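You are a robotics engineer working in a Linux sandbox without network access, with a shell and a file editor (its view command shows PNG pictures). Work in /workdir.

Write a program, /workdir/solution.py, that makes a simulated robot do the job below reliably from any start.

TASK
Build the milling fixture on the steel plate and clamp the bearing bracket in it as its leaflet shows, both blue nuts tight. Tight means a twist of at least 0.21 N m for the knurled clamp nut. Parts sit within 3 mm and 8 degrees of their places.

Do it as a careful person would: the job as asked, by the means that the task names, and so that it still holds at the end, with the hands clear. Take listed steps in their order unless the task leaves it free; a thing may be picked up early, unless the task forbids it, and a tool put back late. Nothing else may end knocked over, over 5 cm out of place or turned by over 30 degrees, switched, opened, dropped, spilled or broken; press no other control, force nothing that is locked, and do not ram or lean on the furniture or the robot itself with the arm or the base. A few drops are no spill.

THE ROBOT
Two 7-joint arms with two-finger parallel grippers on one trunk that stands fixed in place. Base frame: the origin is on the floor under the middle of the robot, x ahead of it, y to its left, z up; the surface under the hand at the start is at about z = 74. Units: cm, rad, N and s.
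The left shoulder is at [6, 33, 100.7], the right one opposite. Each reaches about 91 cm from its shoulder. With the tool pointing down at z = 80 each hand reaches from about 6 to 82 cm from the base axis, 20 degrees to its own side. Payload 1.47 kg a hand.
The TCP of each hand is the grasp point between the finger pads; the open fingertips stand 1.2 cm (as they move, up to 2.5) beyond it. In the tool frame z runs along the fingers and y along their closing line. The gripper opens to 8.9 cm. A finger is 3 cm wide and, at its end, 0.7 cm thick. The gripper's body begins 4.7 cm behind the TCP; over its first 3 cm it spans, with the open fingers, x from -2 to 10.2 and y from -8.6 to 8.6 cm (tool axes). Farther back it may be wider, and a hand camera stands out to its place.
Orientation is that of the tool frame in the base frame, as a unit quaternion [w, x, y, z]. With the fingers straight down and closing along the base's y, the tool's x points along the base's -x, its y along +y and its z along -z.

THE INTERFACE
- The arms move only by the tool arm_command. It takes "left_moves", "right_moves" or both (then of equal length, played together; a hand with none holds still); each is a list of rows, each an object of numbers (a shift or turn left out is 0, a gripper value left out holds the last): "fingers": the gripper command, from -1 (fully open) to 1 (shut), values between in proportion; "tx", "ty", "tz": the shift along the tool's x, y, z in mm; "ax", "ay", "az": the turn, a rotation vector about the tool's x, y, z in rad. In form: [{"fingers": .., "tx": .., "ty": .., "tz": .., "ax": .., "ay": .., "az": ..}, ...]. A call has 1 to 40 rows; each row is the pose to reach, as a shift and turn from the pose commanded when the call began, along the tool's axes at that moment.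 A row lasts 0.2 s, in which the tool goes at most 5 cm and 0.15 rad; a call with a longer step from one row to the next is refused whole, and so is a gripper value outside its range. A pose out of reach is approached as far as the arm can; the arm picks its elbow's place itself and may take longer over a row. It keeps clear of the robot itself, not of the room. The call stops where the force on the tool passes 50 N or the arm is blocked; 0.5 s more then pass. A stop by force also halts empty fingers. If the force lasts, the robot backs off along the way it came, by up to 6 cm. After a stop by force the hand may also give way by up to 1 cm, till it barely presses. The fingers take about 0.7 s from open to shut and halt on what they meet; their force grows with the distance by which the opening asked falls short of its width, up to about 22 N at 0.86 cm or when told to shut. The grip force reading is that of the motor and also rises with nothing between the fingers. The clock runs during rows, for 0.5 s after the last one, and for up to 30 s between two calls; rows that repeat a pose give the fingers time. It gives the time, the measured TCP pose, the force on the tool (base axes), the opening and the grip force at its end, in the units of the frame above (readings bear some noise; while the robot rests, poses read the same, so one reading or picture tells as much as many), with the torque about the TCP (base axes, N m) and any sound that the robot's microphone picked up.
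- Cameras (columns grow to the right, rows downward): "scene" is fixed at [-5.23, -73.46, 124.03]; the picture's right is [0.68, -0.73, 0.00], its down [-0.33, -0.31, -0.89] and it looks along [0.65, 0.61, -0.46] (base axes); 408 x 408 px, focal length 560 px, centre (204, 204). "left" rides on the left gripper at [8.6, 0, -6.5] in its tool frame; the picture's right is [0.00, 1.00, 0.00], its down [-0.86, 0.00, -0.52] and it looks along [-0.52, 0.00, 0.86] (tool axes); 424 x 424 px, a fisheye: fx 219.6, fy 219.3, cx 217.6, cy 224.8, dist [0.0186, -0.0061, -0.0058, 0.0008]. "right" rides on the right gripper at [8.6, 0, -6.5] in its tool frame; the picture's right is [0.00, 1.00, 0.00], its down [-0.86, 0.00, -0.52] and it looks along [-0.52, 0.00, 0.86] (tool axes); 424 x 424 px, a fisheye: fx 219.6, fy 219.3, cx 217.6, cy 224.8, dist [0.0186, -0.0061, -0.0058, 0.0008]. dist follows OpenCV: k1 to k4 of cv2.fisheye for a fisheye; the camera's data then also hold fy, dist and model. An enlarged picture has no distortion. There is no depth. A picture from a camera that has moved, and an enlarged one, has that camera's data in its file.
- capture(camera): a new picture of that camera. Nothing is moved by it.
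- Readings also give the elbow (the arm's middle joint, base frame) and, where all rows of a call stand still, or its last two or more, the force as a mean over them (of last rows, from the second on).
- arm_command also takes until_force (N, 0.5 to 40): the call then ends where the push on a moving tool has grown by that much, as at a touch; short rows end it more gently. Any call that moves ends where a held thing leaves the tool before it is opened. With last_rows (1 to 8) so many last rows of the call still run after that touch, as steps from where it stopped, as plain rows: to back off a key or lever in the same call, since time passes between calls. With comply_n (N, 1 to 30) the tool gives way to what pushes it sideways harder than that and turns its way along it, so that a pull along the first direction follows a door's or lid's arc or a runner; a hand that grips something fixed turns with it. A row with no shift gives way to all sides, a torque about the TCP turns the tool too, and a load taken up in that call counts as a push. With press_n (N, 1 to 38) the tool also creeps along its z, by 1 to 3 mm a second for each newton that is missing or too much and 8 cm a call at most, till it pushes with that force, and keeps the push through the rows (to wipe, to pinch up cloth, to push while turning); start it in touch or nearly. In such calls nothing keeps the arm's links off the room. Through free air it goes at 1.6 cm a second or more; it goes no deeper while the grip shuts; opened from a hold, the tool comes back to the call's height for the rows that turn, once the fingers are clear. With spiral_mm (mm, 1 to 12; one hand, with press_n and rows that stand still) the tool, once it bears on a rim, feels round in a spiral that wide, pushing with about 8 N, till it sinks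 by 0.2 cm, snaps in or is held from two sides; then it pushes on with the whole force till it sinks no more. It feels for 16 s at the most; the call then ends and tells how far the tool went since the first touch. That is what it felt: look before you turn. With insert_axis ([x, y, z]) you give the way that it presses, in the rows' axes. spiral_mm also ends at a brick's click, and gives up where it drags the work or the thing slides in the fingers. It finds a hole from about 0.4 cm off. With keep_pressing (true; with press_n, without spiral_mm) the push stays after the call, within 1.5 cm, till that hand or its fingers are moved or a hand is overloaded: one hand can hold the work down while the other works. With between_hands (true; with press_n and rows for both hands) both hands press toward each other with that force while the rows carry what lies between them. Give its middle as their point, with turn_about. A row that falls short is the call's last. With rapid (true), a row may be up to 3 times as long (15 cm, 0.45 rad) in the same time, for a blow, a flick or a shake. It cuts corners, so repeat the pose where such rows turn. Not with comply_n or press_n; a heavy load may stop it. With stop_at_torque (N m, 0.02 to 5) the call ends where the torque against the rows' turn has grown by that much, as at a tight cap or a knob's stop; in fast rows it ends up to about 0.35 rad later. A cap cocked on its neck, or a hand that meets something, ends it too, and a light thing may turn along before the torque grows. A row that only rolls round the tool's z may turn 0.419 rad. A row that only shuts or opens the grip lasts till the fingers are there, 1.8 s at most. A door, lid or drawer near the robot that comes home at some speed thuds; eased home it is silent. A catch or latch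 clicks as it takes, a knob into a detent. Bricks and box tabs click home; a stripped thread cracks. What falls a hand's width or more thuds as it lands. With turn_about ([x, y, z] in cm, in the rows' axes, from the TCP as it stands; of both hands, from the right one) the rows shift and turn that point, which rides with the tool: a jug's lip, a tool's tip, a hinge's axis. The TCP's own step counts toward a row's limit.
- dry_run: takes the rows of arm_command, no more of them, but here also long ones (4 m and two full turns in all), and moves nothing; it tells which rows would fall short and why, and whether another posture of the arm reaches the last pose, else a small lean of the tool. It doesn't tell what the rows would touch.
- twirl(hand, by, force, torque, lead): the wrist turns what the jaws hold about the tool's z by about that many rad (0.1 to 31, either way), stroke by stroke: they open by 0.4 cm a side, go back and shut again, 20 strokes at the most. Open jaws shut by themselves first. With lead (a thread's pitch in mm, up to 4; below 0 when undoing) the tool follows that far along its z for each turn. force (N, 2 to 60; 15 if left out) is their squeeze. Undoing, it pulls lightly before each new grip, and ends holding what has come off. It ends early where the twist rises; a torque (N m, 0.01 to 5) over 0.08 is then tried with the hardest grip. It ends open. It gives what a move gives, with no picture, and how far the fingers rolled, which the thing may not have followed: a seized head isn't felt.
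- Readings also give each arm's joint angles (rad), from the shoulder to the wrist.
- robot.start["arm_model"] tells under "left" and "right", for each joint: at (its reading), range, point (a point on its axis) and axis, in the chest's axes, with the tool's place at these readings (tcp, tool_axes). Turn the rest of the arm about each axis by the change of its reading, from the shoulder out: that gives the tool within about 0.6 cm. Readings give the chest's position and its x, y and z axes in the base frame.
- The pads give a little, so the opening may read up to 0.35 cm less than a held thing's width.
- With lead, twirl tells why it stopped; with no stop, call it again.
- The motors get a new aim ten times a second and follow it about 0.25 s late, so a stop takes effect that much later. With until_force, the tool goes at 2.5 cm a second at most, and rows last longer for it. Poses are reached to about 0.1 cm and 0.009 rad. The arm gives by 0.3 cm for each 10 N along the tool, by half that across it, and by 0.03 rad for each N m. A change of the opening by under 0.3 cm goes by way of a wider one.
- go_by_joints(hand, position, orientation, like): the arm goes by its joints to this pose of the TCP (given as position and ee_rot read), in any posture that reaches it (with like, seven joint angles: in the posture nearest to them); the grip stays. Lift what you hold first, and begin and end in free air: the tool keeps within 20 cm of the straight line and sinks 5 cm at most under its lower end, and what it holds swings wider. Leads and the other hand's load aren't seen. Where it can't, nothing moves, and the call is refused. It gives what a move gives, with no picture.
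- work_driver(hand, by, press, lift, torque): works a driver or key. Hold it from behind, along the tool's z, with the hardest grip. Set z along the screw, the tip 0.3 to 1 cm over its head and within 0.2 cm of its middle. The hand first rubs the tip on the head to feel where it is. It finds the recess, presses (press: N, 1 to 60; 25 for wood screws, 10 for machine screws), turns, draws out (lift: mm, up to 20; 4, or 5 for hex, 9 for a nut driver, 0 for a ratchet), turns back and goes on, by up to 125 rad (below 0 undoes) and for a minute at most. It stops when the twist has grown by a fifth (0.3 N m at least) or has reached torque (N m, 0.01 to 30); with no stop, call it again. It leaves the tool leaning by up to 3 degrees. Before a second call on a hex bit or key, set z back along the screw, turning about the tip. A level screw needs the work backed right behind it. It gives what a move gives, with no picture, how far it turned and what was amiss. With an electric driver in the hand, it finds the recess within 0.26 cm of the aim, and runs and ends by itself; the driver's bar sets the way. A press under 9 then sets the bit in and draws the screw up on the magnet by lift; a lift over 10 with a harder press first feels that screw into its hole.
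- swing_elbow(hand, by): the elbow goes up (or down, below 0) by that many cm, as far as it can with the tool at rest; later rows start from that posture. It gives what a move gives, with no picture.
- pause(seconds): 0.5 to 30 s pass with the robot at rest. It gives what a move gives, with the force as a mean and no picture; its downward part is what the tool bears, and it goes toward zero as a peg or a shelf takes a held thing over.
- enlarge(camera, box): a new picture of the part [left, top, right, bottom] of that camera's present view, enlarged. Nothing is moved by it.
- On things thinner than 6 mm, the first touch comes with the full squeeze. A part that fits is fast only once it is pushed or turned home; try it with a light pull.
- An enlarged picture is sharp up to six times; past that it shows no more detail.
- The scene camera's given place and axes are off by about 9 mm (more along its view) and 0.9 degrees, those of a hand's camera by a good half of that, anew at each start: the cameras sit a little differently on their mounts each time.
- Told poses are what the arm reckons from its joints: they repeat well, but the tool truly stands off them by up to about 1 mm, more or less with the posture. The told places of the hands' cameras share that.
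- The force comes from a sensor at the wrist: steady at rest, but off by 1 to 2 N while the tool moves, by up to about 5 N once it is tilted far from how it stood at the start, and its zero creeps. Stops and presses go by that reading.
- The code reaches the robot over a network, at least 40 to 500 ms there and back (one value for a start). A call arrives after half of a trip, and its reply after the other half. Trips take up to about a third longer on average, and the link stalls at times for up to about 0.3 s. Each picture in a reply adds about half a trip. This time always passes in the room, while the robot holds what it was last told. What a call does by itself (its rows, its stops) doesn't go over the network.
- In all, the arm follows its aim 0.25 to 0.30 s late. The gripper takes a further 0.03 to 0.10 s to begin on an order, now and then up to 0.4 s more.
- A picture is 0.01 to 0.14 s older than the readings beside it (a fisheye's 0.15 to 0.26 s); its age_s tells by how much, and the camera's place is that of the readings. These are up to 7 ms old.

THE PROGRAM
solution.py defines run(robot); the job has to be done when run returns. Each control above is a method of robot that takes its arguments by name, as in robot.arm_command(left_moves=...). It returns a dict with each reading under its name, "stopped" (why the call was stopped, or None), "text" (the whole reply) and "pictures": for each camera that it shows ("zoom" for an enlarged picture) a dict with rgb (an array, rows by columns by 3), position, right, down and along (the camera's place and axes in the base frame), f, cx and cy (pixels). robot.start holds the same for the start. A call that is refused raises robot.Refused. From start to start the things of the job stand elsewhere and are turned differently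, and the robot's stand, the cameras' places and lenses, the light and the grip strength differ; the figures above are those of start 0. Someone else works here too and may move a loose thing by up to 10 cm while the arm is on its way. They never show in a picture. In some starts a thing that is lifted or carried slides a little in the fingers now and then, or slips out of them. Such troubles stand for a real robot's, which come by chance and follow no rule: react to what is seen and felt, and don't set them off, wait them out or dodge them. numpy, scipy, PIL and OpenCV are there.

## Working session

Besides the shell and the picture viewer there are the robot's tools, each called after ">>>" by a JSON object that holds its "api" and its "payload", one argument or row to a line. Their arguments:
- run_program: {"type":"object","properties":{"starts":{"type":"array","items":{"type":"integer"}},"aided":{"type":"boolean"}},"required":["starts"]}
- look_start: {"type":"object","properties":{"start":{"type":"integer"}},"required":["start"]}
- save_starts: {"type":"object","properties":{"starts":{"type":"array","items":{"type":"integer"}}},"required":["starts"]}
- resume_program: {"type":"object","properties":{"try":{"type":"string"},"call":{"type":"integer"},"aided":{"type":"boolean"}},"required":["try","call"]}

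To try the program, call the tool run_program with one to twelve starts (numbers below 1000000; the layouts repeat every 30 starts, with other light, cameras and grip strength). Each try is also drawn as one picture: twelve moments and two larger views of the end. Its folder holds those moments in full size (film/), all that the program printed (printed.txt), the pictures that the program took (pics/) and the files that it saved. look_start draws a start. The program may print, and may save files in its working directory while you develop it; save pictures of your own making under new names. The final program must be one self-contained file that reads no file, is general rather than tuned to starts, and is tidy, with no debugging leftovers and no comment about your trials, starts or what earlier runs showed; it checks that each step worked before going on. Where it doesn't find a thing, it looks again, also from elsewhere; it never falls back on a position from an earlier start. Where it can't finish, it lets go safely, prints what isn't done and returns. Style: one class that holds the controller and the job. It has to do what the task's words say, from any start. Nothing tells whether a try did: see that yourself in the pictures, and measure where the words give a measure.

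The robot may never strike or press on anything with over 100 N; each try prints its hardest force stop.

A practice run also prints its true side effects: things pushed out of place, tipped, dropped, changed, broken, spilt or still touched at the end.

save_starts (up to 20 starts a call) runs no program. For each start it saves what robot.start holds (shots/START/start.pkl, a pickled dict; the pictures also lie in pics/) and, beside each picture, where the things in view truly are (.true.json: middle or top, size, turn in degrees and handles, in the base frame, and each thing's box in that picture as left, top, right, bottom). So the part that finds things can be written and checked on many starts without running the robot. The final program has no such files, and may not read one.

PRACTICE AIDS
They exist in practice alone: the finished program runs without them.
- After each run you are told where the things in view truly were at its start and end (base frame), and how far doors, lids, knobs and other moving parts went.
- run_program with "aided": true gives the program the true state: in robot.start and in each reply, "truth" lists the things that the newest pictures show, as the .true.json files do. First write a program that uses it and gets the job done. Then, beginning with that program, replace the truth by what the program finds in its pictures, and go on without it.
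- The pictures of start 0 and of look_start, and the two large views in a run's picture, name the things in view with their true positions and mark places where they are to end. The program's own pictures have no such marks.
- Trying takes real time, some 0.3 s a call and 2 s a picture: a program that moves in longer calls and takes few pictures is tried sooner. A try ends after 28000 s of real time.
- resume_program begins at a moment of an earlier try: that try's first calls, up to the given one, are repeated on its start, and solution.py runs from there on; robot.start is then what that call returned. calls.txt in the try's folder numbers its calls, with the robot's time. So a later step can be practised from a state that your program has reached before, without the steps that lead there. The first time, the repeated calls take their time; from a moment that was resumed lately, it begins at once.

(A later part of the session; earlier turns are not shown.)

View /workdir/runs/014_start135/film.png

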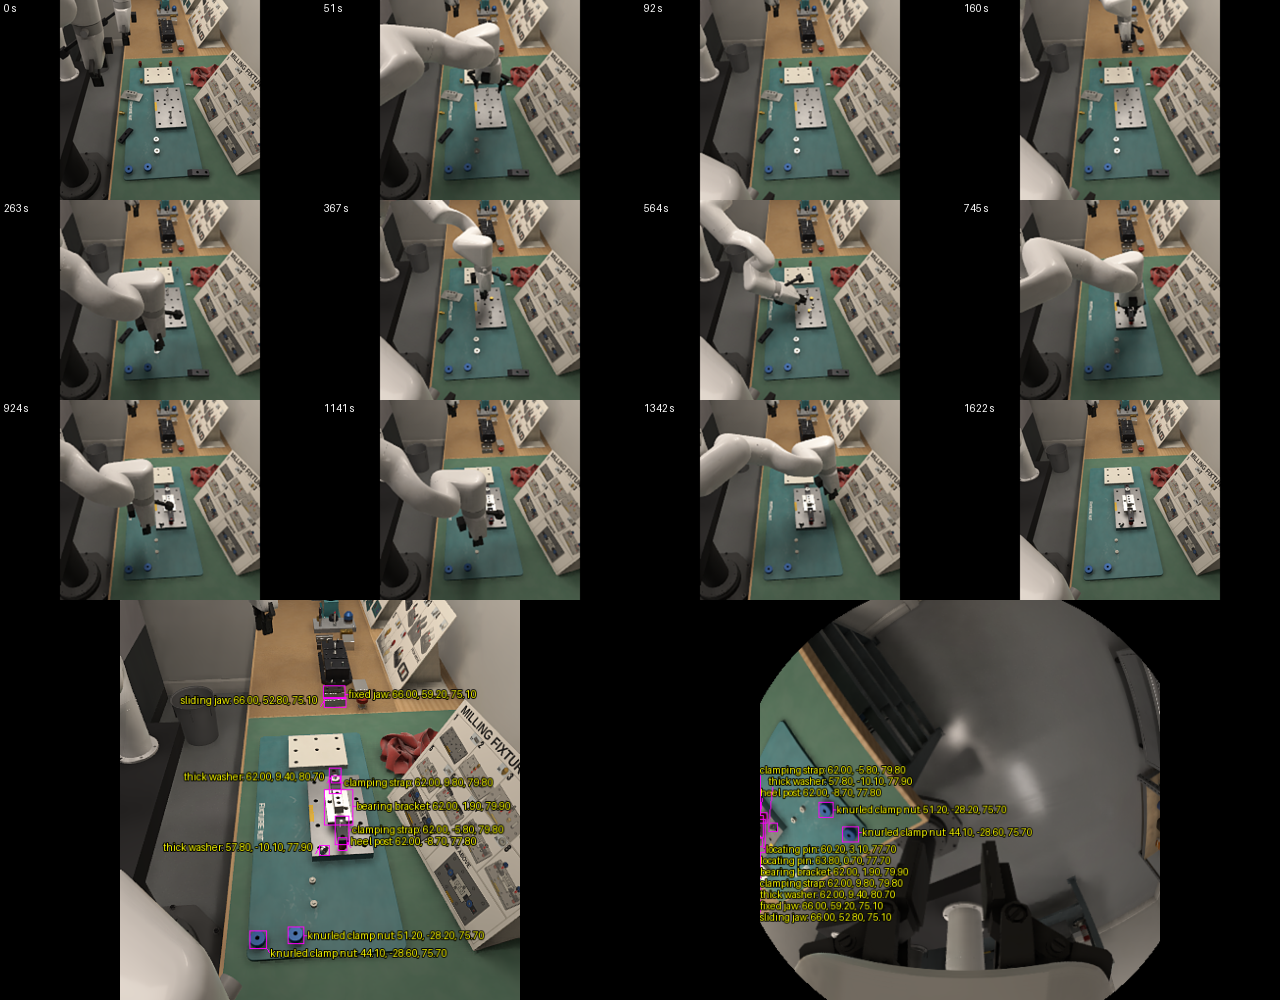

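```bash
cd /workdir && awk -F'[][ ]+' '$2>=765 && $2<=822' runs/014_start135/log.txt | cut -c1-240 | head -40; echo; awk -F'[][ ]+' '$2>=896 && $2<=1010' runs/014_start135/log.txt | grep -v 'cannot bring'| cut -c1-220 | head -30
```

```text
[ 765 c396]      arm_command {'until_force': 12} -> [ 55.04 -21.52  80.29] F [-0.2  0.  -0.2] M [ 0.01 -0.02 -0.01] w 2.24 g 27.7 | None
[ 768 c396] pick washer[ 54.98 -21.54  75.84] T0 right cost 1.6 w2.1 tool [ 55.03 -21.56  77.75   0.2   -0.    -0.  ] rest - =>  grip [-0.    0.    1.94] axis [ 0. -0. -1.] w 2.24 F [-0.2  0.  -0.2] cpu0.2
[ 772 c398] carry [61.9   9.38 81.11] T0 1.9 0.0 => [61.9   9.38 81.11] T0 course [61.91  9.37 84.95  0.62  0.   -0.  ] cpu0.2
[ 772 c399]    shows#65 check_hold washer [61.98  9.31 83.05] T0 0.82   err [-0.02 -0.09 -0.05] trueT1
[ 772 c399]    shows#66 check_hold washer [62.06  9.37 83.15] T1 0.85   err [ 0.06 -0.03  0.05] trueT1
[ 772 c399] check_hold => 0.05 grip [0.01 0.07 1.9 ] axis [ 0. -0. -1.] w 2.24 cpu0.3
[ 772 c400] plate_as_seen => [62.11  1.93 76.79] T0 shift [ 0.12 -0.05 -0.01] rot [-0.01  0.03  0.15] cpu0.4
[ 772 c400] aim [62.01  9.33 81.11] T0 => [61.96  9.37 83.01] T180 course [61.96  9.37 83.01  0.62  0.    0.  ] cpu0.0
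[ 775 c402]      arm_command {'until_force': 6} -> [61.94  9.4  82.9 ] F [-1.1 -0.4  2.8] M [-0.03  0.03  0.  ] w 2.24 g 28.1 | None
[ 782 c405]    shows#67 shows_in_place washer [61.99  9.34 80.65] T1 0.69   err [-0.01 -0.06 -0.05] trueT0
[ 782 c405] shows_in_place washer[61.9   9.38 80.61] T0 => True  cpu0.1
[ 782 c405] insert [-7.4   0.    3.82] T0 =>   cpu1.0
[ 782 c405] advance washer [-7.4   0.    3.82] T0 => True  cpu4.9
[ 782 c405] saved state 405
[ 782 c405] plan washer [7.4  0.   3.82] T0 => washer[ 54.96 -16.15  75.59] T30 right cost 3.4 w2.1 tool [ 54.96 -15.88  78.    -0.83   0.34  -0.08] rest -  cpu1.7
[ 790 c409]    shows#68 reach_for washer [ 54.86 -16.04  75.59] T29 0.35 LOW  err [-0.14 -0.04 -0.31] trueT0
[ 792 c411]      arm_command {'until_force': 6} -> [ 54.9  -15.84  77.98] F [-0.2  0.1  0.1] M [0.03 0.03 0.01] w 3.19 g 0.0 | None
[ 794 c411] reach_for washer[ 54.86 -16.04  75.59] T29 right cost 3.4 w2.1 tool [ 54.96 -15.88  78.    -0.83   0.34  -0.08] rest - => [ 54.99 -15.65  80.5 ] T160  cpu0.2
[ 796 c413]      arm_command {'until_force': 12} -> [ 54.97 -15.64  80.48] F [-0.2  0.2 -0.1] M [0.01 0.02 0.01] w 2.16 g 27.8 | None
[ 798 c413] pick washer[ 54.86 -16.04  75.59] T29 right cost 3.4 w2.1 tool [ 54.96 -15.88  78.    -0.83   0.34  -0.08] rest - =>  grip [-0.66  0.    2.31] axis [-0.18  0.   -0.98] w 2.16 F [-0.2  0.2 -0.1] cpu0.2
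[ 804 c415] carry [62.08 -5.42 81.11] T0 1.9 0.0 => [62.08 -5.42 81.11] T0 course [62.68 -4.55 85.17  0.97 -0.18 -0.  ] cpu0.2
[ 804 c416]    shows#69 check_hold washer [62.14 -5.33 82.97] T1 0.44   err [-0.06 -0.03 -0.33] trueT29
[ 804 c416]    shows#70 check_hold washer [62.15 -5.42 83.26] T30 0.60   err [-0.05 -0.12 -0.04] trueT29
[ 804 c416] check_hold => 0.83 grip [-0.66  0.05  2.06] axis [ 0.34  0.   -0.94] w 2.16 cpu0.2
[ 808 c418] carry [62.08 -5.42 81.11] T0 1.9 0.0 => [62.08 -5.42 81.11] T0 course [61.98 -5.42 85.16  0.45  0.35 -0.  ] cpu0.2
[ 808 c419]    shows#71 check_hold washer [62.12 -5.49 83.02] T0 0.62   err [ 0.02 -0.09  0.02] trueT5
[ 808 c419]    shows#72 check_hold washer [62.28 -5.43 83.29] T4 0.70   err [ 0.18 -0.03  0.29] trueT5
[ 808 c419] check_hold => 0.38 grip [-0.36  0.09  1.84] axis [ 0.28  0.   -0.96] w 2.16 cpu0.3
[ 811 c421] carry [62.08 -5.42 81.11] T0 1.9 0.0 => [62.08 -5.42 81.11] T0 course [61.89 -5.41 84.88  0.45  0.28 -0.  ] cpu0.1
[ 811 c422]    shows#73 check_hold washer [62.1  -5.44 83.04] T1 0.71   err [ 0.2  -0.04  0.34] trueT5
[ 811 c422]    shows#74 check_hold washer [62.14 -5.42 83.12] T0 0.71   err [ 0.24 -0.02  0.42] trueT5
[ 811 c422] check_hold => 0.05 grip [-0.35  0.14  1.81] axis [ 0.29  0.   -0.96] w 2.16 cpu0.2
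[ 811 c423] plate_as_seen => [61.9   1.88 76.82] T0 shift [-0.09 -0.09  0.02] rot [-0.01  0.02  0.05] cpu0.4
[ 811 c423] aim [62.   -5.52 81.14] T0 => [61.76 -5.47 82.97] T163 course [61.76 -5.47 82.97  0.45  0.29 -0.  ] cpu0.0
[ 814 c425]      arm_command {'until_force': 6} -> [61.87 -5.39 83.25] F [ 2.8  1.  -0.1] M [ 0.02 -0.02 -0.02] w 2.16 g 27.9 | stopped in row 15 (right hand): the force on the tool changed by as mu
[ 822 c428] carry [62.08 -5.42 81.11] T0 1.9 0.0 => [62.08 -5.42 81.11] T0 course [61.83 -5.38 84.83  0.45  0.29 -0.  ] cpu0.2
[ 822 c429]    shows#75 check_hold washer [61.99 -5.47 83.03] T0 0.71   err [0.19 0.03 0.33] trueT5
[ 822 c429]    shows#76 check_hold washer [62.04 -5.45 83.11] T0 0.73   err [0.24 0.05 0.41] trueT5
[ 822 c429] check_hold => 0.05 grip [-0.35  0.14  1.76] axis [ 0.29  0.01 -0.96] w 2.16 cpu0.3
[ 822 c430] plate_as_seen => [61.9   1.91 76.83] T0 shift [-0.1  -0.07  0.04] rot [-0.    0.02  0.01] cpu0.4

[ 896 c451] !! insert [7.4  0.   3.82] T0 RAISED the thick washer did not go home
[ 896 c451] plan washer [7.4  0.   3.82] T0 => washer[62.17 -5.43 83.04] T0 right cost 1.0 w2.1 tool [62.16 -5.44 84.98  0.45  0.   -0.  ] rest -  cpu2.9
[ 905 c456]    shows#81 reach_for washer [61.81 -5.73 83.03] T0 0.17 LOW  err [4.01 4.37 5.13] trueT90
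[ 905 c456] reach_for washer[62.17 -5.43 83.04] T0 right cost 1.0 w2.1 tool [62.16 -5.44 84.98  0.45  0.   -0.  ] rest - =>   cpu0.2
[ 905 c456] !! pick washer[62.17 -5.43 83.04] T0 right cost 1.0 w2.1 tool [62.16 -5.44 84.98  0.45  0.   -0.  ] rest - RAISED the thick washer is not as it was
[ 925 c472]    shows#82 identify washer [ 54.87 -21.42  75.46] T21 0.26 LOW  err [ -2.93 -11.32  -2.44] trueT90
[ 925 c472] identify washer [ 55.3  -21.37  75.8 ] =>   cpu1.9
[ 933 c478]    shows#83 identify washer [ 54.88 -15.97  75.87] T58 0.26 LOW  err [-2.92 -5.87 -2.03] trueT90
[ 933 c478] identify washer [ 55.25 -15.72  75.8 ] =>   cpu1.9
[ 942 c484]    shows#84 identify washer [78.1  -1.09 75.09] T92 0.56   err [ 16.1  -10.49  -5.61] trueT0
[ 942 c484] identify washer [77.25 -1.68 75.  ] =>   cpu1.8
[ 942 c484] search washer [7.4  0.   3.82] T0 =>   cpu6.2
[ 942 c484] !! plan washer [7.4  0.   3.82] T0 RAISED no thick washer was found that a hand can take
[ 979 c496]    shows#85 identify washer [ 54.99 -21.51  75.58] T29 0.16 LOW  err [ -2.81 -11.41  -2.32] trueT90
[ 979 c496] identify washer [ 55.52 -21.32  75.8 ] =>   cpu1.8
[ 987 c502]    shows#86 identify washer [ 54.97 -15.96  75.83] T52 0.27 LOW  err [-2.83 -5.86 -2.07] trueT90
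[ 987 c502] identify washer [ 55.45 -15.96  75.8 ] =>   cpu1.7
[ 996 c508]    shows#87 identify washer [78.04 -0.74 75.09] T93 0.51   err [ 16.04 -10.14  -5.61] trueT0
[ 996 c508] identify washer [77.45 -1.6  75.  ] =>   cpu1.6
[ 996 c508] search washer [7.4  0.   3.82] T0 =>   cpu5.7
[ 996 c508] !! plan washer [7.4  0.   3.82] T0 RAISED no thick washer was found that a hand can take
```

```bash
cd /workdir && cat dev/mont.py; for d in runs/014_start*; do echo "== $d"; grep -E 'check_hold washer' $d/log.txt | awk 'NR%2==1' | cut -c1-130 | head -3; done
```

```text
import sys,cv2,numpy as np
def mont(files,out,cols=3,scale=1.0):
    ims=[cv2.imread(f) if isinstance(f,str) else f for f in files]
    ims=[cv2.resize(i,None,fx=scale,fy=scale,interpolation=cv2.INTER_CUBIC if scale>1 else cv2.INTER_AREA) for i in ims]
    h=max(i.shape[0] for i in ims); w=max(i.shape[1] for i in ims)
    rows=(len(ims)+cols-1)//cols
    M=np.zeros((rows*h,cols*w,3),np.uint8)
    for k,i in enumerate(ims):
        M[k//cols*h:k//cols*h+i.shape[0],k%cols*w:k%cols*w+i.shape[1]]=i
        if isinstance(files[k],str):
            cv2.putText(M,'/'.join(files[k].split('/')[-3:])[-40:],(k%cols*w+3,k//cols*h+12),0,0.4,(0,255,255),1)
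    cv2.imwrite(out,M)
if __name__=='__main__':
    mont(sys.argv[4:],sys.argv[1],int(sys.argv[2]),float(sys.argv[3]))
== runs/014_start120
[ 903 c552]    shows#79 check_hold washer [62.11 -0.76 83.03] T0 0.75   err [ 0.11 -0.06  0.03] trueT1
[ 927 c569]    shows#83 check_hold washer [ 62.03 -15.58  83.  ] T0 0.81   err [ 0.13 -0.08 -0.  ] trueT0
== runs/014_start126
[ 981 c552]    shows#85 check_hold washer [72.01 14.44 82.98] T0 0.77   err [-0.09  0.14  0.08] trueT1
[ 984 c555]    shows#87 check_hold washer [71.93 14.36 82.92] T0 0.84   err [0.13 0.06 0.32] trueT4
[1012 c574]    shows#91 check_hold washer [72.21 -0.56 83.02] T1 0.77   err [ 0.11 -0.06  0.12] trueT1
== runs/014_start130
[ 774 c403]    shows#67 check_hold washer [72.13 -5.45 83.04] T0 0.72   err [ 0.03  0.15 -0.06] trueT1
[ 802 c420]    shows#71 check_hold washer [ 72.   -20.23  83.09] T0 0.83   err [ 0.1   0.17 -0.01] trueT1
== runs/014_start133
== runs/014_start135
[ 772 c399]    shows#65 check_hold washer [61.98  9.31 83.05] T0 0.82   err [-0.02 -0.09 -0.05] trueT1
[ 804 c416]    shows#69 check_hold washer [62.14 -5.33 82.97] T1 0.44   err [-0.06 -0.03 -0.33] trueT29
[ 808 c419]    shows#71 check_hold washer [62.12 -5.49 83.02] T0 0.62   err [ 0.02 -0.09  0.02] trueT5
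== runs/014_start138
[ 737 c410]    shows#68 check_hold washer [61.96  9.25 83.02] T0 0.87   err [-0.04 -0.05  0.02] trueT1
[ 761 c427]    shows#72 check_hold washer [61.94 -5.51 83.12] T0 0.85   err [-0.06 -0.01  0.12] trueT1
== runs/014_start141
[ 709 c406]    shows#65 check_hold washer [77.08 14.38 83.02] T1 0.76   err [0.08 0.08 0.02] trueT1
[ 738 c425]    shows#69 check_hold washer [76.95 -0.52 83.07] T0 0.71   err [-0.05 -0.02  0.07] trueT2
== runs/014_start142
[1057 c491]    shows#80 check_hold washer [61.82  4.53 83.1 ] T0 0.87   err [-0.08  0.03  0.1 ] trueT0
[1089 c508]    shows#84 check_hold washer [ 61.86 -10.36  83.02] T0 0.82   err [-0.04  0.04  0.12] trueT1
== runs/014_start143
[ 920 c453]    shows#72 check_hold washer [61.79  9.56 83.03] T0 0.74   err [-0.01  0.06  0.03] trueT1
[ 946 c470]    shows#76 check_hold washer [61.91 -5.2  82.96] T0 0.85   err [0.01 0.1  0.06] trueT0
== runs/014_start147
[ 853 c431]    shows#74 check_hold washer [67.14 14.31 83.01] T0 0.67   err [0.04 0.01 0.11] trueT1
[ 893 c450]    shows#78 check_hold washer [67.07 -0.39 83.08] T0 0.85   err [0.17 0.01 0.08] trueT0
== runs/014_start148
[1595 c1043]    shows#125 check_hold washer [67.   -0.51 82.94] T1 0.79   err [-0.    0.09  0.04] trueT2
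[1618 c1060]    shows#129 check_hold washer [ 66.96 -15.35  83.  ] T0 0.82   err [-0.04  0.05  0.1 ] trueT1
== runs/014_start149
[1729 c1106]    shows#137 check_hold washer [61.99 -5.45 83.09] T0 0.81   err [-0.01  0.05 -0.01] trueT1
[1756 c1123]    shows#141 check_hold washer [ 62.05 -20.24  83.01] T0 0.83   err [-0.05  0.06  0.01] trueT0
```

```bash
cd /workdir && grep -E 'identify.*washer' runs/014_start135/log.txt | head -6 | cut -c1-160; d=runs/014_start135; n=$(grep -E 'shows#.*identify washer' $d/log.txt | head -2 | sed 's/.*shows#\([0-9]*\).*/\1/'); fs=""; for i in $n 68 69 70 73 84; do fs="$fs $(ls $d/o$(printf %03d $i)_*.jpg)"; done; python3 - $fs <<'E'
import sys,cv2,numpy as np
ims=[cv2.imread(f) for f in sys.argv[1:]]
tiles=[im[:,k:k+360] for im in ims for k in range(0,im.shape[1],360)]
while len(tiles)%4: tiles.append(np.zeros_like(tiles[0]))
cv2.imwrite('/tmp/m.png',np.vstack([np.hstack(tiles[i:i+4]) for i in range(0,len(tiles),4)]))
E
```

```text
[ 266 c144]    shows#10 identify washer [ 54.96 -16.15  75.59] T30 0.46   err [-0.04 -0.15 -0.31] trueT0
[ 266 c144] identify washer [ 54.99 -15.98  75.8 ] =>   cpu2.2
[ 275 c150]    shows#11 identify washer [ 55.03 -21.56  75.8 ] T0 0.47   err [ 0.03 -0.06 -0.1 ] trueT0
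[ 275 c150] identify washer [ 55.01 -21.52  75.8 ] =>   cpu1.9
[ 925 c472]    shows#82 identify washer [ 54.87 -21.42  75.46] T21 0.26 LOW  err [ -2.93 -11.32  -2.44] trueT90
[ 925 c472] identify washer [ 55.3  -21.37  75.8 ] =>   cpu1.9
```

View /tmp/m.png

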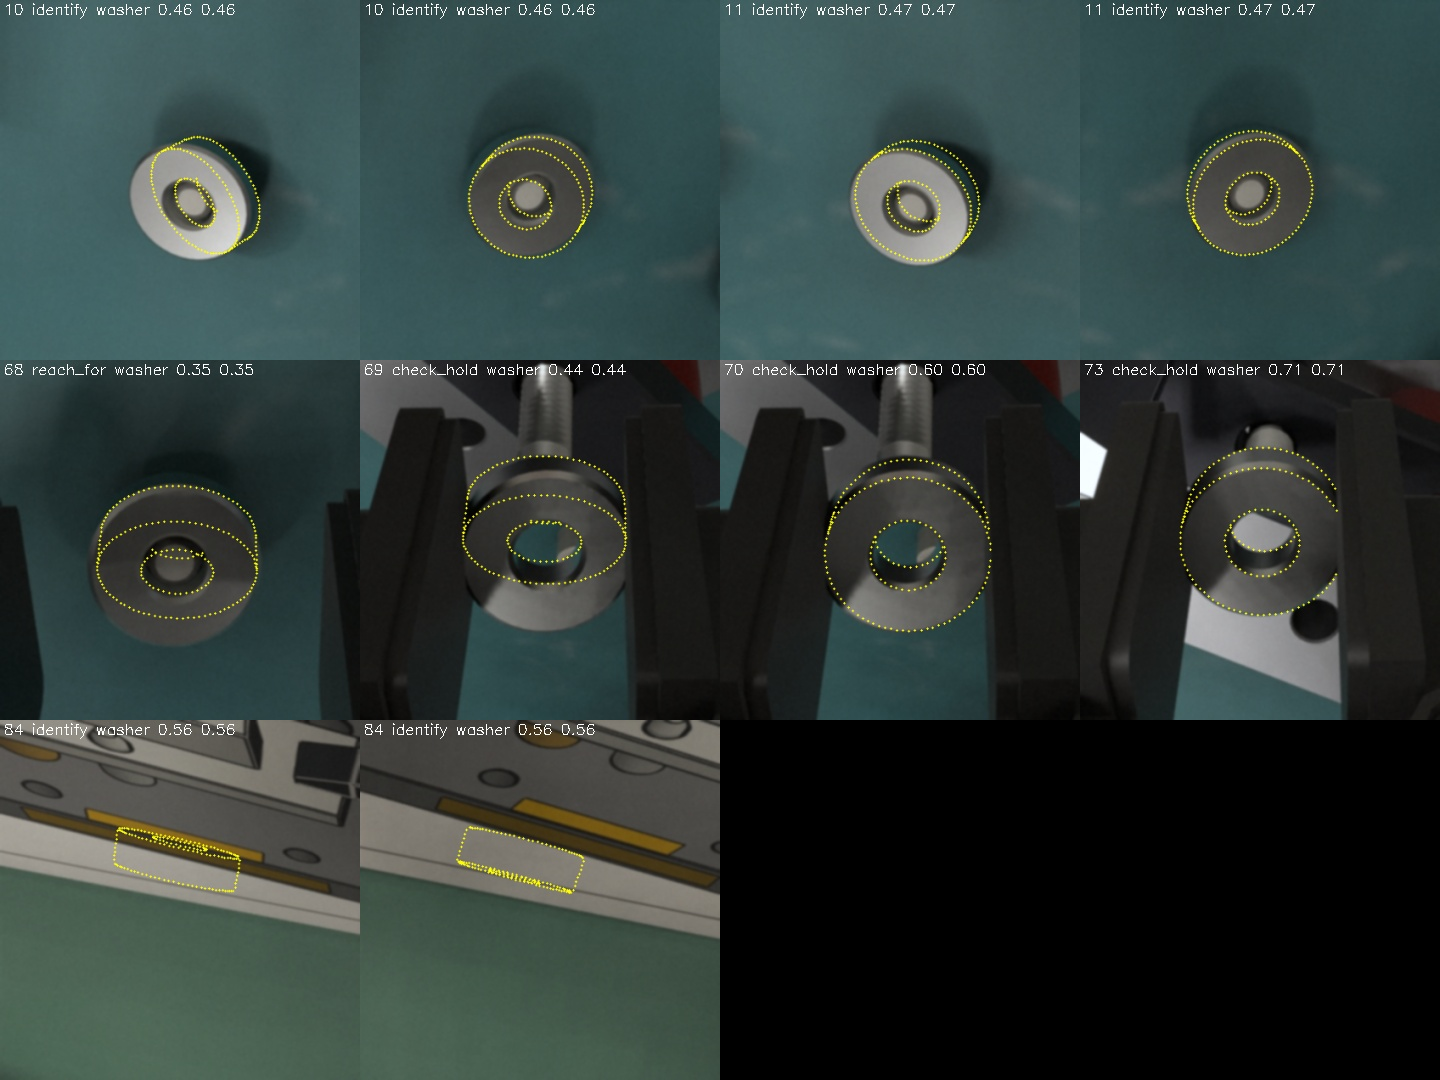

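```bash
cd /workdir && for s in 133 148 120 135; do echo "== $s"; grep -E 'shows#.*(identify|reach_for) pin' runs/014_start$s/log.txt | awk '{ if ($0 ~ /\[(7[4-9]|8[0-2])\.[0-9 ]+ +(1[0-9]|2[0-2])\.[0-9 ]+ +7[45]/) print }' | cut -c1-150 | head -14; done; echo == 149; grep -E 'shows#.*(identify|reach_for) post|search post' runs/014_start149/log.txt | cut -c1-150 | head -24
```

```text
== 133
[ 297 c167]    shows#14 identify pin [79.42 20.68 75.18] T93 0.21 LOW  err [-0.88 -0.62  0.48] trueT90
[ 706 c396]    shows#49 identify pin [79.57 20.9  75.01] T75 0.19 LOW  err [-0.73 -0.4   0.31] trueT90
[ 879 c504]    shows#60 identify pin [79.4  20.77 74.87] T104 0.22 LOW  err [-0.9  -0.53  0.17] trueT90
[1004 c584]    shows#67 identify pin [79.64 20.77 74.98] T76 0.10 LOW  err [-0.66 -0.53  0.28] trueT90
[1147 c676]    shows#76 identify pin [79.4  20.77 74.88] T105 0.22 LOW  err [-0.9  -0.53  0.18] trueT90
[1261 c750]    shows#82 identify pin [79.62 20.79 75.36] T75 0.21 LOW  err [-0.68 -0.51  0.66] trueT90
[1411 c848]    shows#92 identify pin [79.57 20.85 75.12] T71 0.20 LOW  err [-0.73 -0.45  0.42] trueT90
[1535 c929]    shows#99 identify pin [79.41 20.77 74.89] T105 0.22 LOW  err [-0.89 -0.53  0.19] trueT90
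[1666 c1015]    shows#107 identify pin [80.44 21.36 74.75] T90 0.40 LOW  err [0.14 0.06 0.05] trueT90
[1680 c1019]    shows#108 reach_for pin [80.37 21.37 74.75] T90 0.30 LOW  err [0.07 0.07 0.05] trueT90
[1703 c1037]    shows#110 identify pin [79.4  20.66 75.18] T90 0.21 LOW  err [-0.9  -0.64  0.48] trueT90
[1731 c1055]    shows#113 identify pin [79.57 20.86 74.96] T76 0.16 LOW  err [-0.73 -0.44  0.26] trueT90
[1806 c1107]    shows#116 identify pin [79.62 20.78 74.99] T75 0.13 LOW  err [-0.68 -0.52  0.29] trueT90
[1976 c1216]    shows#127 identify pin [79.42 20.78 74.89] T105 0.20 LOW  err [-0.88 -0.52  0.19] trueT90
== 148
[ 266 c167]    shows#14 identify pin [80.6  18.79 74.76] T94 0.27 LOW  err [ 0.   -0.11  0.06] trueT90
[ 501 c317]    shows#37 identify pin [80.62 18.86 74.77] T89 0.33 LOW  err [ 0.02 -0.04  0.07] trueT90
[ 733 c484]    shows#52 identify pin [80.64 18.89 74.78] T88 0.31 LOW  err [ 0.04 -0.01  0.08] trueT90
[ 991 c667]    shows#69 identify pin [80.63 18.81 74.75] T91 0.29 LOW  err [ 0.03 -0.09  0.05] trueT90
[1224 c835]    shows#85 identify pin [80.68 18.96 74.75] T91 0.44   err [0.08 0.06 0.05] trueT90
[1239 c839]    shows#86 reach_for pin [80.65 18.96 74.75] T91 0.29 LOW  err [0.05 0.06 0.05] trueT90
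[1250 c851]    shows#87 identify pin [80.69 18.96 74.75] T91 0.44   err [0.09 0.06 0.05] trueT90
[1266 c855]    shows#88 reach_for pin [80.66 18.96 74.75] T91 0.26 LOW  err [0.06 0.06 0.05] trueT90
[1277 c867]    shows#89 identify pin [80.71 18.95 74.75] T90 0.43   err [0.11 0.05 0.05] trueT90
[1291 c871]    shows#90 reach_for pin [80.68 18.95 74.76] T90 0.27 LOW  err [0.08 0.05 0.06] trueT90
[1302 c883]    shows#91 identify pin [80.66 18.95 74.75] T91 0.44   err [0.06 0.05 0.05] trueT90
[1317 c887]    shows#92 reach_for pin [80.68 18.97 74.75] T91 0.31 LOW  err [0.08 0.07 0.05] trueT90
== 120
[ 245 c157]    shows#13 identify pin [75.46 11.75 74.74] T90 0.31 LOW  err [-0.14 -0.05  0.04] trueT90
[ 600 c393]    shows#47 identify pin [75.58 11.8  74.73] T91 0.46   err [-0.02  0.    0.03] trueT90
[ 617 c397]    shows#48 reach_for pin [75.54 11.82 74.73] T91 0.33 LOW  err [-0.06  0.02  0.03] trueT90
== 135
[ 300 c164]    shows#13 identify pin [74.99 18.84 74.78] T88 0.45   err [-0.01  0.14  0.08] trueT90
[ 510 c265]    shows#36 reach_for pin [75.   18.89 74.79] T88 0.48   err [-0.    0.19  0.09] trueT90
== 149
[ 131 c87]    shows#2 identify post [64.44  2.67 76.94] T0 0.77   err [ 0.04  0.07 -0.06] trueT0
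[ 146 c95]    shows#3 identify post [75.18 10.41 75.02] T91 0.34 LOW  err [-0.12 -0.09  0.02] trueT90
[ 155 c101]    shows#4 identify post [79.71  2.02 75.02] T88 0.24 LOW  err [ 4.41 -8.48  0.02] trueT90
[ 163 c107]    shows#5 identify post [81.41  1.88 75.04] T92 0.20 LOW  err [ 6.11 -8.62  0.04] trueT90
[ 172 c113]    shows#6 identify post [75.22 10.44 75.01] T89 0.34 LOW  err [-0.08 -0.06  0.01] trueT90
[ 180 c119]    shows#7 identify post [75.18 10.41 75.03] T91 0.30 LOW  err [-0.12 -0.09  0.03] trueT90
[ 189 c125]    shows#8 identify post [81.45  1.9  75.04] T87 0.22 LOW  err [ 6.15 -8.6   0.04] trueT90
[ 647 c366]    shows#53 reach_for post [64.35  2.6  76.97] T0 0.60   err [-0.05  0.   -0.03] trueT0
[ 718 c419]    shows#57 identify post [75.16 10.42 75.  ] T90 0.34 LOW  err [-0.14 -0.08  0.  ] trueT90
[ 727 c425]    shows#58 identify post [84.48  1.57 75.11] T95 0.24 LOW  err [ 9.18 -8.93  0.11] trueT90
[ 735 c431]    shows#59 identify post [86.27 16.4  75.32] T106 0.17 LOW  err [10.97  5.9   0.32] trueT90
[ 744 c437]    shows#60 identify post [79.73  2.05 75.01] T89 0.20 LOW  err [ 4.43 -8.45  0.01] trueT90
[ 753 c443]    shows#61 identify post [78.1   3.95 75.  ] T89 0.12 LOW  err [ 2.8  -6.55  0.  ] trueT90
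[ 762 c449]    shows#62 identify post [85.5  -0.62 74.61] T94 0.13 LOW  err [ 10.2  -11.12  -0.39] trueT90
[ 770 c455]    shows#63 identify post [86.02 -0.02 74.64] T88 0.12 LOW  err [ 10.72 -10.52  -0.36] trueT90
[ 826 c496]    shows#64 identify post [75.25 10.42 75.04] T92 0.37 LOW  err [-0.05 -0.08  0.04] trueT90
[ 834 c502]    shows#65 identify post [79.71  2.02 75.02] T88 0.24 LOW  err [ 4.41 -8.48  0.02] trueT90
[ 843 c508]    shows#66 identify post [75.17 10.41 75.  ] T90 0.34 LOW  err [-0.13 -0.09 -0.  ] trueT90
[ 852 c514]    shows#67 identify post [75.28 10.42 75.02] T91 0.37 LOW  err [-0.02 -0.08  0.02] trueT90
[ 860 c520]    shows#68 identify post [76.34  6.36 75.1 ] T83 0.17 LOW  err [ 1.04 -4.14  0.1 ] trueT90
[ 869 c526]    shows#69 identify post [80.4  15.32 75.24] T72 0.15 LOW  err [5.1  4.82 0.24] trueT90
[ 877 c532]    shows#70 identify post [81.64 15.57 75.26] T70 0.13 LOW  err [6.34 5.07 0.26] trueT90
[ 887 c538]    shows#71 identify post [79.76  2.06 75.04] T92 0.21 LOW  err [ 4.46 -8.44  0.04] trueT90
[ 887 c538] search post [10.6   0.    0.95] T0 =>   cpu55.6
```

```bash
cd /workdir && cat > dev/tiles.py <<'E'
import sys,cv2,glob,numpy as np
# tiles.py RUN:START:N ... -> /tmp/m.png
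tiles=[]
for a in sys.argv[1:]:
    r,s,n=a.split(':'); im=cv2.imread(glob.glob(f'/workdir/runs/{int(r):03d}_start{s}/o{int(n):03d}_*.jpg')[0])
    tiles+=[im[:,k:k+360] for k in range(0,im.shape[1],360)]
while len(tiles)%4: tiles.append(np.zeros_like(tiles[0]))
cv2.imwrite('/tmp/m.png',np.vstack([np.hstack(tiles[i:i+4]) for i in range(0,len(tiles),4)]))
E
python3 dev/tiles.py 14:133:14 14:133:107 14:133:108 14:148:86 14:148:14 14:149:3 14:149:64
```

```text
(no output)
```

View /tmp/m.png

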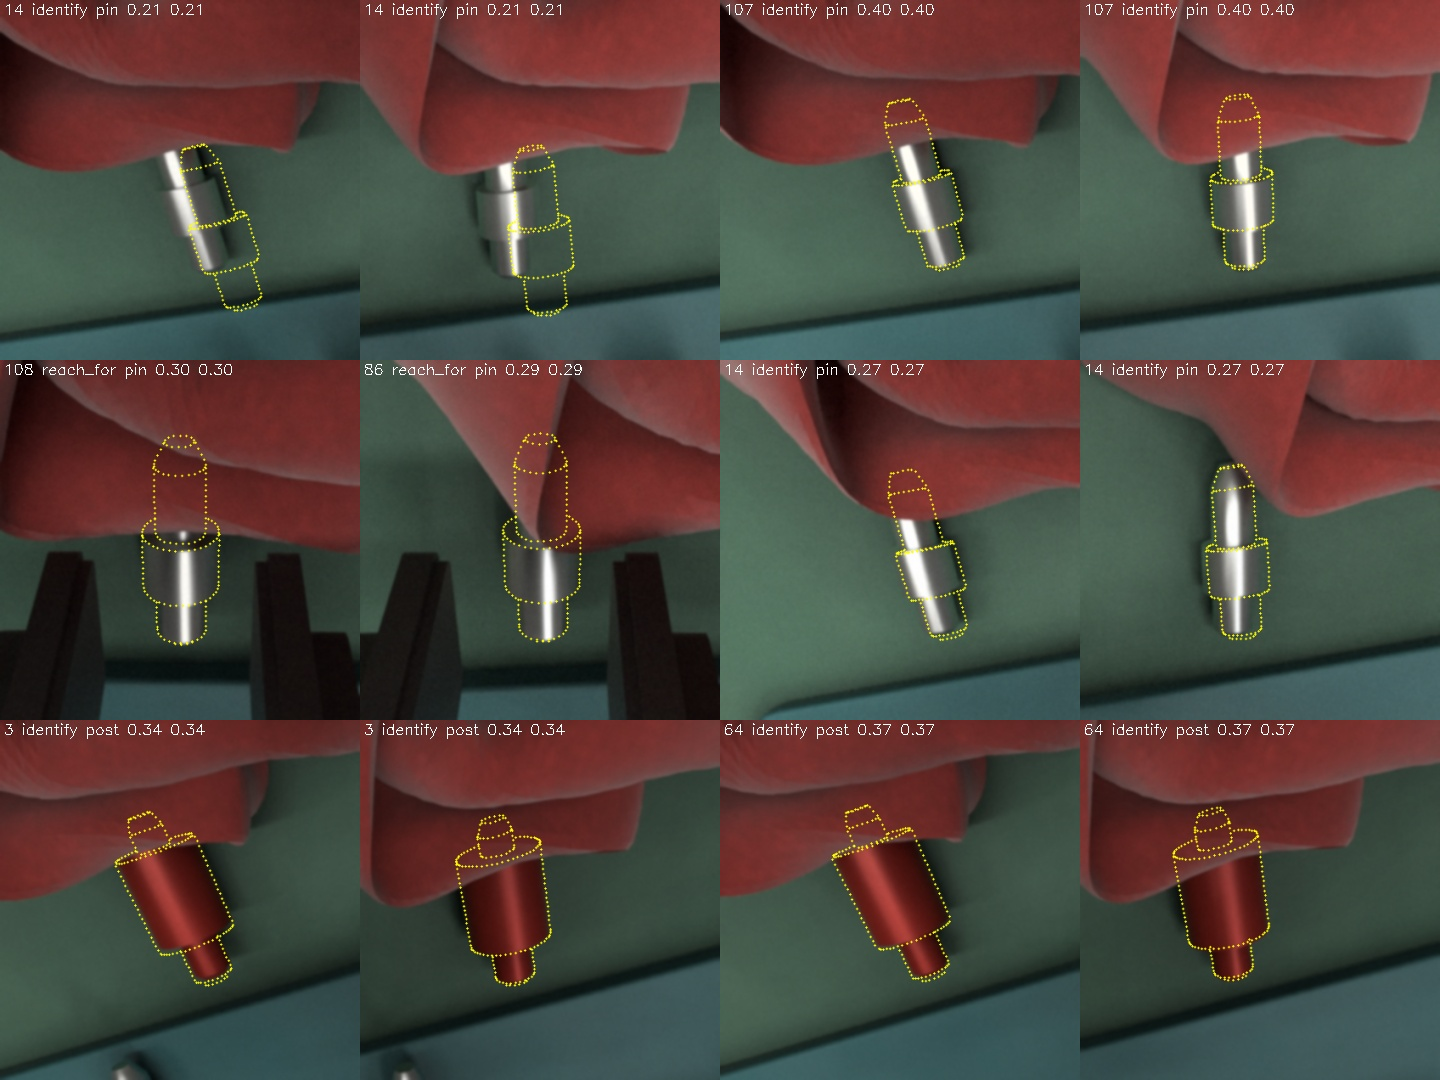

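```bash
cd /workdir && w(){ awk -F'[][ ]+' -v a=$2 -v b=$3 '$2>=a && $2<=b' runs/014_start$1/log.txt | grep -v -E 'saved state|plate_as_seen' | cut -c1-${4:-230}; }; echo == 142; w 142 700 760 | head -16; echo == 149; w 149 345 400 | head -10; echo == 120; w 120 815 860 | head -12
```

```text
== 142
[ 702 c337]      arm_command {'until_force': 6} -> [63.41 -3.99 82.4 ] F [ 0.  -0.2  0.6] M [ 0.05 -0.05 -0.02] w 0.96 g 28.1 | stopped in row 7 (left hand): the force on the tool changed by as much
[ 704 c338]      arm_command {'press_n': 9, 'spiral_mm': 4, 'insert_axis': [-0.06833499619226988, 0.0028640535263784184, 0.9976583210161686]} -> [62.98 -4.12 82.15] F [-0.7 -2.4  6.7] M [-0.08 -0.01 -0.01] w 1.0 g 27.8 | None
[ 704 c338]    ODD {'the left tool went since the first touch': [-0.43, -0.11, -0.26]}
[ 722 c338] feel_in =>   cpu0.0
[ 728 c342] carry [63.64 -4.2  77.75] T0 2.0 0.0 => [63.64 -4.2  77.75] T0 course [63.19 -3.96 82.7  -0.61  0.06  0.  ] cpu0.2
[ 728 c343]    shows#48 check_hold pin [63.52 -3.8  79.14] T0 0.31 LOW  err [ 0.32 -0.2   0.14] trueT7
[ 728 c343]    shows#49 check_hold pin [63.14 -3.55 78.95] T7 0.54   err [-0.06  0.05 -0.05] trueT7
[ 728 c343] check_hold => 0.69 grip [-0.28 -0.05  3.17] axis [ 0.17 -0.   -0.98] w 1.00 cpu0.3
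[ 733 c345] !! carry [63.64 -4.2  77.75] T0 2.0 0.0 RAISED the hand was stopped on its way
[ 736 c347] carry [48.84 -3.   76.95] T0 1.5 => [48.84 -3.   76.95] T0 course [48.6  -2.87 81.62 -0.7   0.18  0.  ] cpu0.2
[ 736 c347] aim [48.84 -3.   76.95] T0 => [48.6  -2.87 80.11] T170 course [48.6  -2.87 80.11 -0.7   0.18  0.  ] cpu0.0
[ 738 c349]      arm_command {'until_force': 3} -> [48.58 -2.89 80.11] F [-0.2 -0.2  0.1] M [ 0.04 -0.06 -0.02] w 1.0 g 27.7 | stopped in row 30 (left hand): the force on the tool changed by as muc
[ 756 c357]    shows#50 identify pin [48.9  -3.03 76.95] T0 0.73   err [-0.    0.07  0.05] trueT0
[ 756 c357] identify pin [48.85 -3.02 75.8 ] =>   cpu3.0
[ 756 c357] set_down [48.84 -3.   76.95] T0 =>   cpu3.2
[ 756 c357] plan pin [1.2  1.8  0.95] T0 => pin[48.9  -3.03 76.95] T0 left cost 0.6 w1.0 tool [48.9  -3.03 79.83 -0.79 -0.   -0.  ] rest -  cpu7.2
== 149
[ 349 c208]    shows#22 shows_in_place pad [63.71 -8.93 76.91] T0 0.79   err [0.01 0.07 0.01] trueT0
[ 349 c208] shows_in_place pad[63.73 -8.97 76.89] T0 => True  cpu0.1
[ 349 c208] insert [-4.   1.7  0.1] T0 =>   cpu1.0
[ 349 c208] advance pad [-4.   1.7  0.1] T0 => True  cpu9.1
[ 349 c208] plan pad [-4.  -1.7  0.1] T0 => pad[41.5   7.19 75.29] T0 right cost 0.8 w1.8 tool [41.5   7.19 77.99  0.78 -0.    0.  ] rest -  cpu5.9
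[ 360 c212]    shows#23 reach_for pad [41.35  6.96 75.3 ] T0 0.30 LOW  err [1.85 2.26 0.4 ] trueT90
[ 361 c214]      arm_command {'until_force': 6} -> [41.36  6.98 78.  ] F [-0.6 -0.1  0.3] M [ 0.02 -0.09  0.03] w 2.88 g 0.0 | None
[ 364 c214] reach_for pad[41.35  6.96 75.3 ] T0 right cost 0.8 w1.8 tool [41.5   7.19 77.99  0.78 -0.    0.  ] rest - => [41.35  6.95 80.5 ] T180  cpu0.2
[ 367 c217] !! pick pad[41.35  6.96 75.3 ] T0 right cost 0.8 w1.8 tool [41.5   7.19 77.99  0.78 -0.    0.  ] rest - RAISED the fingers missed the rest pad
[ 386 c231]    shows#24 identify pad [39.46  4.58 74.89] T90 0.71   err [-0.04 -0.12 -0.01] trueT90
== 120
[ 821 c507]    shows#72 reach_for strap [ 40.72 -26.09  75.02] T25 0.64   err [ 0.02  0.01 -0.08] trueT25
[ 822 c509]      arm_command {'until_force': 6} -> [ 40.11 -26.24  76.29] F [-0.3 -0.9  0.9] M [ 0.08 -0.01  0.05] w 8.88 g 0.3 | None
[ 825 c509] reach_for strap[ 40.72 -26.09  75.02] T25 right cost 3.7 w7.9 tool [ 40.2  -26.19  76.32   0.16   0.44   0.01] rest [49.   -0.16 75.39] T0 => [ 40.14 -26.23  79.26] T155  cpu0.2
[ 830 c512] !! pick strap[ 40.72 -26.09  75.02] T25 right cost 3.7 w7.9 tool [ 40.2  -26.19  76.32   0.16   0.44   0.01] rest [49.   -0.16 75.39] T0 RAISED the fingers missed the clamping strap
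[ 842 c524]    shows#73 identify strap [ 41.73 -25.14  75.2 ] T23 0.69   err [ 0.03 -0.04 -0.  ] trueT23
[ 842 c524] identify strap [ 41.64 -25.23  75.  ] =>   cpu10.2
[ 842 c524] search strap [7.75 0.   2.92] T0 =>   cpu10.8
[ 842 c524] plan strap [7.75 0.   2.92] T0 => strap[ 41.73 -25.14  75.2 ] T23 right cost 2.0 w2.4 tool [ 40.82 -25.16  77.36   1.69  -0.04  -0.4 ] rest -  cpu1.8
[ 859 c528]    shows#74 reach_for strap [ 41.65 -25.17  75.19] T23 0.65   err [-0.05 -0.07 -0.01] trueT23
[ 860 c530]      arm_command {'until_force': 6} -> [ 40.78 -25.19  77.37] F [-0.2 -0.8  0.9] M [0.09 0.01 0.05] w 3.48 g 0.0 | None
```

```bash
cd /workdir && w(){ awk -F'[][ ]+' -v a=$2 -v b=$3 '$2>=a && $2<=b' runs/014_start$1/log.txt | grep -v -E 'saved state|plate_as_seen|shows#|arm_command' | cut -c1-${4:-300}; }; echo == 126; w 126 822 960 | head -34; echo == 130; w 130 630 655 | head -12; echo == 141; w 141 585 602 | head
```

```text
== 126
[ 825 c478] identify strap [59.11  0.83 75.8 ] =>   cpu10.1
[ 825 c478] set_down [59.08  0.84 75.4 ] T0 =>   cpu11.0
[ 825 c478] advance strap [7.75 0.   2.92] T0 => True  cpu17.9
[ 825 c478] plan strap [7.75 0.   2.92] T0 => strap[59.11  0.86 75.4 ] T0 right cost 1.8 w2.4 tool [59.52  0.87 77.7   0.01 -0.17  0.  ] rest -  cpu1.4
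[ 844 c484] reach_for strap[59.09  0.84 75.4 ] T0 right cost 1.8 w2.4 tool [59.52  0.87 77.7   0.01 -0.17  0.  ] rest - => [59.49  0.84 80.2 ] T170  cpu0.2
[ 847 c486] pick strap[59.09  0.84 75.4 ] T0 right cost 1.8 w2.4 tool [59.52  0.87 77.7   0.01 -0.17  0.  ] rest - =>  grip [0.04 0.   2.3 ] axis [-0.17  0.   -0.98] w 2.41 F [ 0.1 -0.7 -1.7] cpu0.2
[ 847 c486] !! carry [72.09 -0.83 79.72] T0 3.6 0.0 RAISED the arm cannot bring the clamping strap there
[ 852 c488] carry [59.08  0.84 75.4 ] T0 1.5 => [59.08  0.84 75.4 ] T0 course [59.06  1.2  79.16  1.57 -0.17 -0.  ] cpu0.2
[ 852 c488] aim [59.08  0.84 75.4 ] T0 => [59.07  1.21 77.67] T170 course [59.07  1.21 77.67  1.57 -0.18 -0.  ] cpu0.0
[ 868 c498] identify strap [59.12  0.86 75.8 ] =>   cpu9.8
[ 868 c498] set_down [59.08  0.84 75.4 ] T0 =>   cpu10.0
[ 868 c498] plan strap [7.75 0.   2.92] T0 => strap[59.14  0.78 75.4 ] T0 right cost 2.0 w2.4 tool [59.14  1.19 77.7  -1.56  0.17 -0.  ] rest -  cpu1.5
[ 888 c504] reach_for strap[59.13  0.75 75.4 ] T0 right cost 2.0 w2.4 tool [59.14  1.19 77.7  -1.56  0.17 -0.  ] rest - => [59.12  1.16 80.21] T170  cpu0.2
[ 891 c506] pick strap[59.13  0.75 75.4 ] T0 right cost 2.0 w2.4 tool [59.14  1.19 77.7  -1.56  0.17 -0.  ] rest - =>  grip [0.02 0.   2.29] axis [ 0.17 -0.   -0.99] w 2.41 F [ 0.1 -0.1 -0.9] cpu0.2
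[ 891 c506] !! carry [72.09 -0.83 79.72] T0 3.6 0.0 RAISED the arm cannot bring the clamping strap there
[ 894 c508] carry [59.08  0.84 75.4 ] T0 1.5 => [59.08  0.84 75.4 ] T0 course [59.06  1.26 79.14 -1.56  0.17  0.  ] cpu0.1
[ 894 c508] aim [59.08  0.84 75.4 ] T0 => [59.07  1.26 77.65] T170 course [59.07  1.26 77.65 -1.56  0.17  0.  ] cpu0.0
[ 912 c518] identify strap [59.1   0.81 75.8 ] =>   cpu10.3
[ 912 c518] set_down [59.08  0.84 75.4 ] T0 =>   cpu10.4
[ 912 c518] plan strap [7.75 0.   2.92] T0 => strap[59.13  0.85 75.4 ] T0 left cost 2.4 w2.4 tool [59.13  0.61 77.8  -1.57 -0.35 -0.  ] rest -  cpu1.7
[ 929 c522]    dry: left hand would fall short: row 7, 8, 9, 10 (row 7: the arm is stretched; short by 0.9 cm and 0.209 rad; another posture of the arm reaches the last pose) J [-0.13 -0.08 -0.39  2.03 -0.04  1.19  0.03]
[ 929 c523] !! reach_for strap[59.13  0.85 75.4 ] T0 left cost 2.4 w2.4 tool [59.13  0.61 77.8  -1.57 -0.35 -0.  ] rest - RAISED the arm cannot take the clamping strap that way
[ 929 c523] plan strap [7.75 0.   2.92] T0 => strap[59.13  0.85 75.4 ] T0 left cost 2.4 w2.4 tool [59.13  0.61 77.8   1.58  0.35  0.  ] rest -  cpu1.4
[ 940 c530] reach_for strap[58.94  0.99 75.38] T0 left cost 2.4 w2.4 tool [59.13  0.61 77.8   1.58  0.35  0.  ] rest - => [58.94  0.74 80.29] T160  cpu0.2
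[ 943 c532] pick strap[58.94  0.99 75.38] T0 left cost 2.4 w2.4 tool [59.13  0.61 77.8   1.58  0.35  0.  ] rest - =>  grip [-0.6   0.    2.28] axis [ 0.34 -0.   -0.94] w 2.41 F [-0.6  0.1 -2.4] cpu0.3
[ 951 c534] carry [72.09 -0.83 79.72] T0 3.6 0.0 => [72.09 -0.83 79.72] T0 course [72.08 -0.63 85.67 -1.56  0.35  0.  ] cpu0.2
[ 951 c535] check_hold => 0.22 grip [-0.82  0.09  2.26] axis [ 0.34 -0.   -0.94] w 2.41 cpu0.6
[ 951 c536] aim [71.88 -0.62 79.69] T0 => [71.97 -0.63 82.1 ] T160 course [71.97 -0.63 82.1  -1.57  0.34  0.  ] cpu0.0
== 130
[ 633 c338] shows_in_place bracket[ 72.03 -12.88  79.9 ] T0 => True  cpu0.1
[ 633 c338] insert [0.  0.  3.1] T0 =>   cpu1.7
[ 633 c338] advance bracket [0.  0.  3.1] T0 => True  cpu2.4
[ 633 c338] plan strap [-7.75  0.    2.92] T0 => strap[ 79.74 -36.49  75.32] T0 right cost 1.6 w2.4 tool [ 79.52 -36.83  77.63   1.     0.17  -0.  ] rest -  cpu1.9
[ 645 c344] reach_for strap[ 79.74 -36.48  75.31] T0 right cost 1.6 w2.4 tool [ 79.52 -36.83  77.63   1.     0.17  -0.  ] rest - => [ 79.52 -36.81  80.12] T170  cpu0.2
[ 649 c346] pick strap[ 79.74 -36.48  75.31] T0 right cost 1.6 w2.4 tool [ 79.52 -36.83  77.63   1.     0.17  -0.  ] rest - =>  grip [0.05 0.   2.34] axis [ 0.17  0.   -0.99] w 2.41 F [-0.4 -0.3 -1.2] cpu0.2
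[ 649 c346] !! carry [72.08 -5.13 79.72] T0 3.6 0.0 RAISED the arm cannot bring the clamping strap there
[ 654 c348] carry [59.1  -2.78 75.4 ] T0 1.5 => [59.1  -2.78 75.4 ] T0 course [59.09 -3.23 79.19  1.57  0.17 -0.  ] cpu0.2
[ 654 c348] aim [59.1  -2.78 75.4 ] T0 => [59.09 -3.23 77.69] T170 course [59.09 -3.23 77.69  1.57  0.17 -0.  ] cpu0.0
== 141
[ 585 c345] pick bracket[58.1   3.4  76.45] T0 left cost 0.7 w5.6 tool [57.78  3.64 78.7  -0.92  0.35 -0.  ] rest - =>  grip [-0.21  0.    2.26] axis [ 0.34 -0.   -0.94] w 5.59 F [-0.9  0.1 -2.5] cpu0.3
[ 589 c347] carry [76.96  6.87 79.9 ] T0 2.5 0.0 => [76.96  6.87 79.9 ] T0 course [76.4   6.87 84.6  -0.01  0.35  0.  ] cpu0.1
[ 589 c348] check_hold => 0.09 grip [-0.16 -0.08  2.31] axis [ 0.34 -0.   -0.94] w 5.59 cpu0.8
[ 589 c349] aim [77.01  7.08 79.9 ] T0 => [76.38  7.   82.13] T160 course [76.38  7.   82.13 -0.    0.35  0.  ] cpu0.0
[ 599 c354] shows_in_place bracket[76.96  6.87 79.9 ] T0 => True  cpu0.1
[ 599 c354] insert [0.  0.  3.1] T0 =>   cpu1.4
[ 599 c354] advance bracket [0.  0.  3.1] T0 => True  cpu2.3
[ 599 c354] plan strap [-7.75  0.    2.92] T0 => strap[58.81 -9.02 75.39] T0 left cost 2.7 w2.4 tool [58.73 -9.42 77.7  -1.79 -0.17 -0.  ] rest -  cpu6.9
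[ 599 c355]    dry: left hand would fall short: row 8, 9 (row 8: the arm is stretched; short by 1.2 cm and 0.14 rad; another posture of the arm reaches the last pose) J [ 0.27  0.9   0.19  1.15 -0.38  0.81  0.58]
[ 599 c356] !! reach_for strap[58.81 -9.02 75.39] T0 left cost 2.7 w2.4 tool [58.73 -9.42 77.7  -1.79 -0.17 -0.  ] rest - RAISED the arm cannot take the clamping strap that way
```

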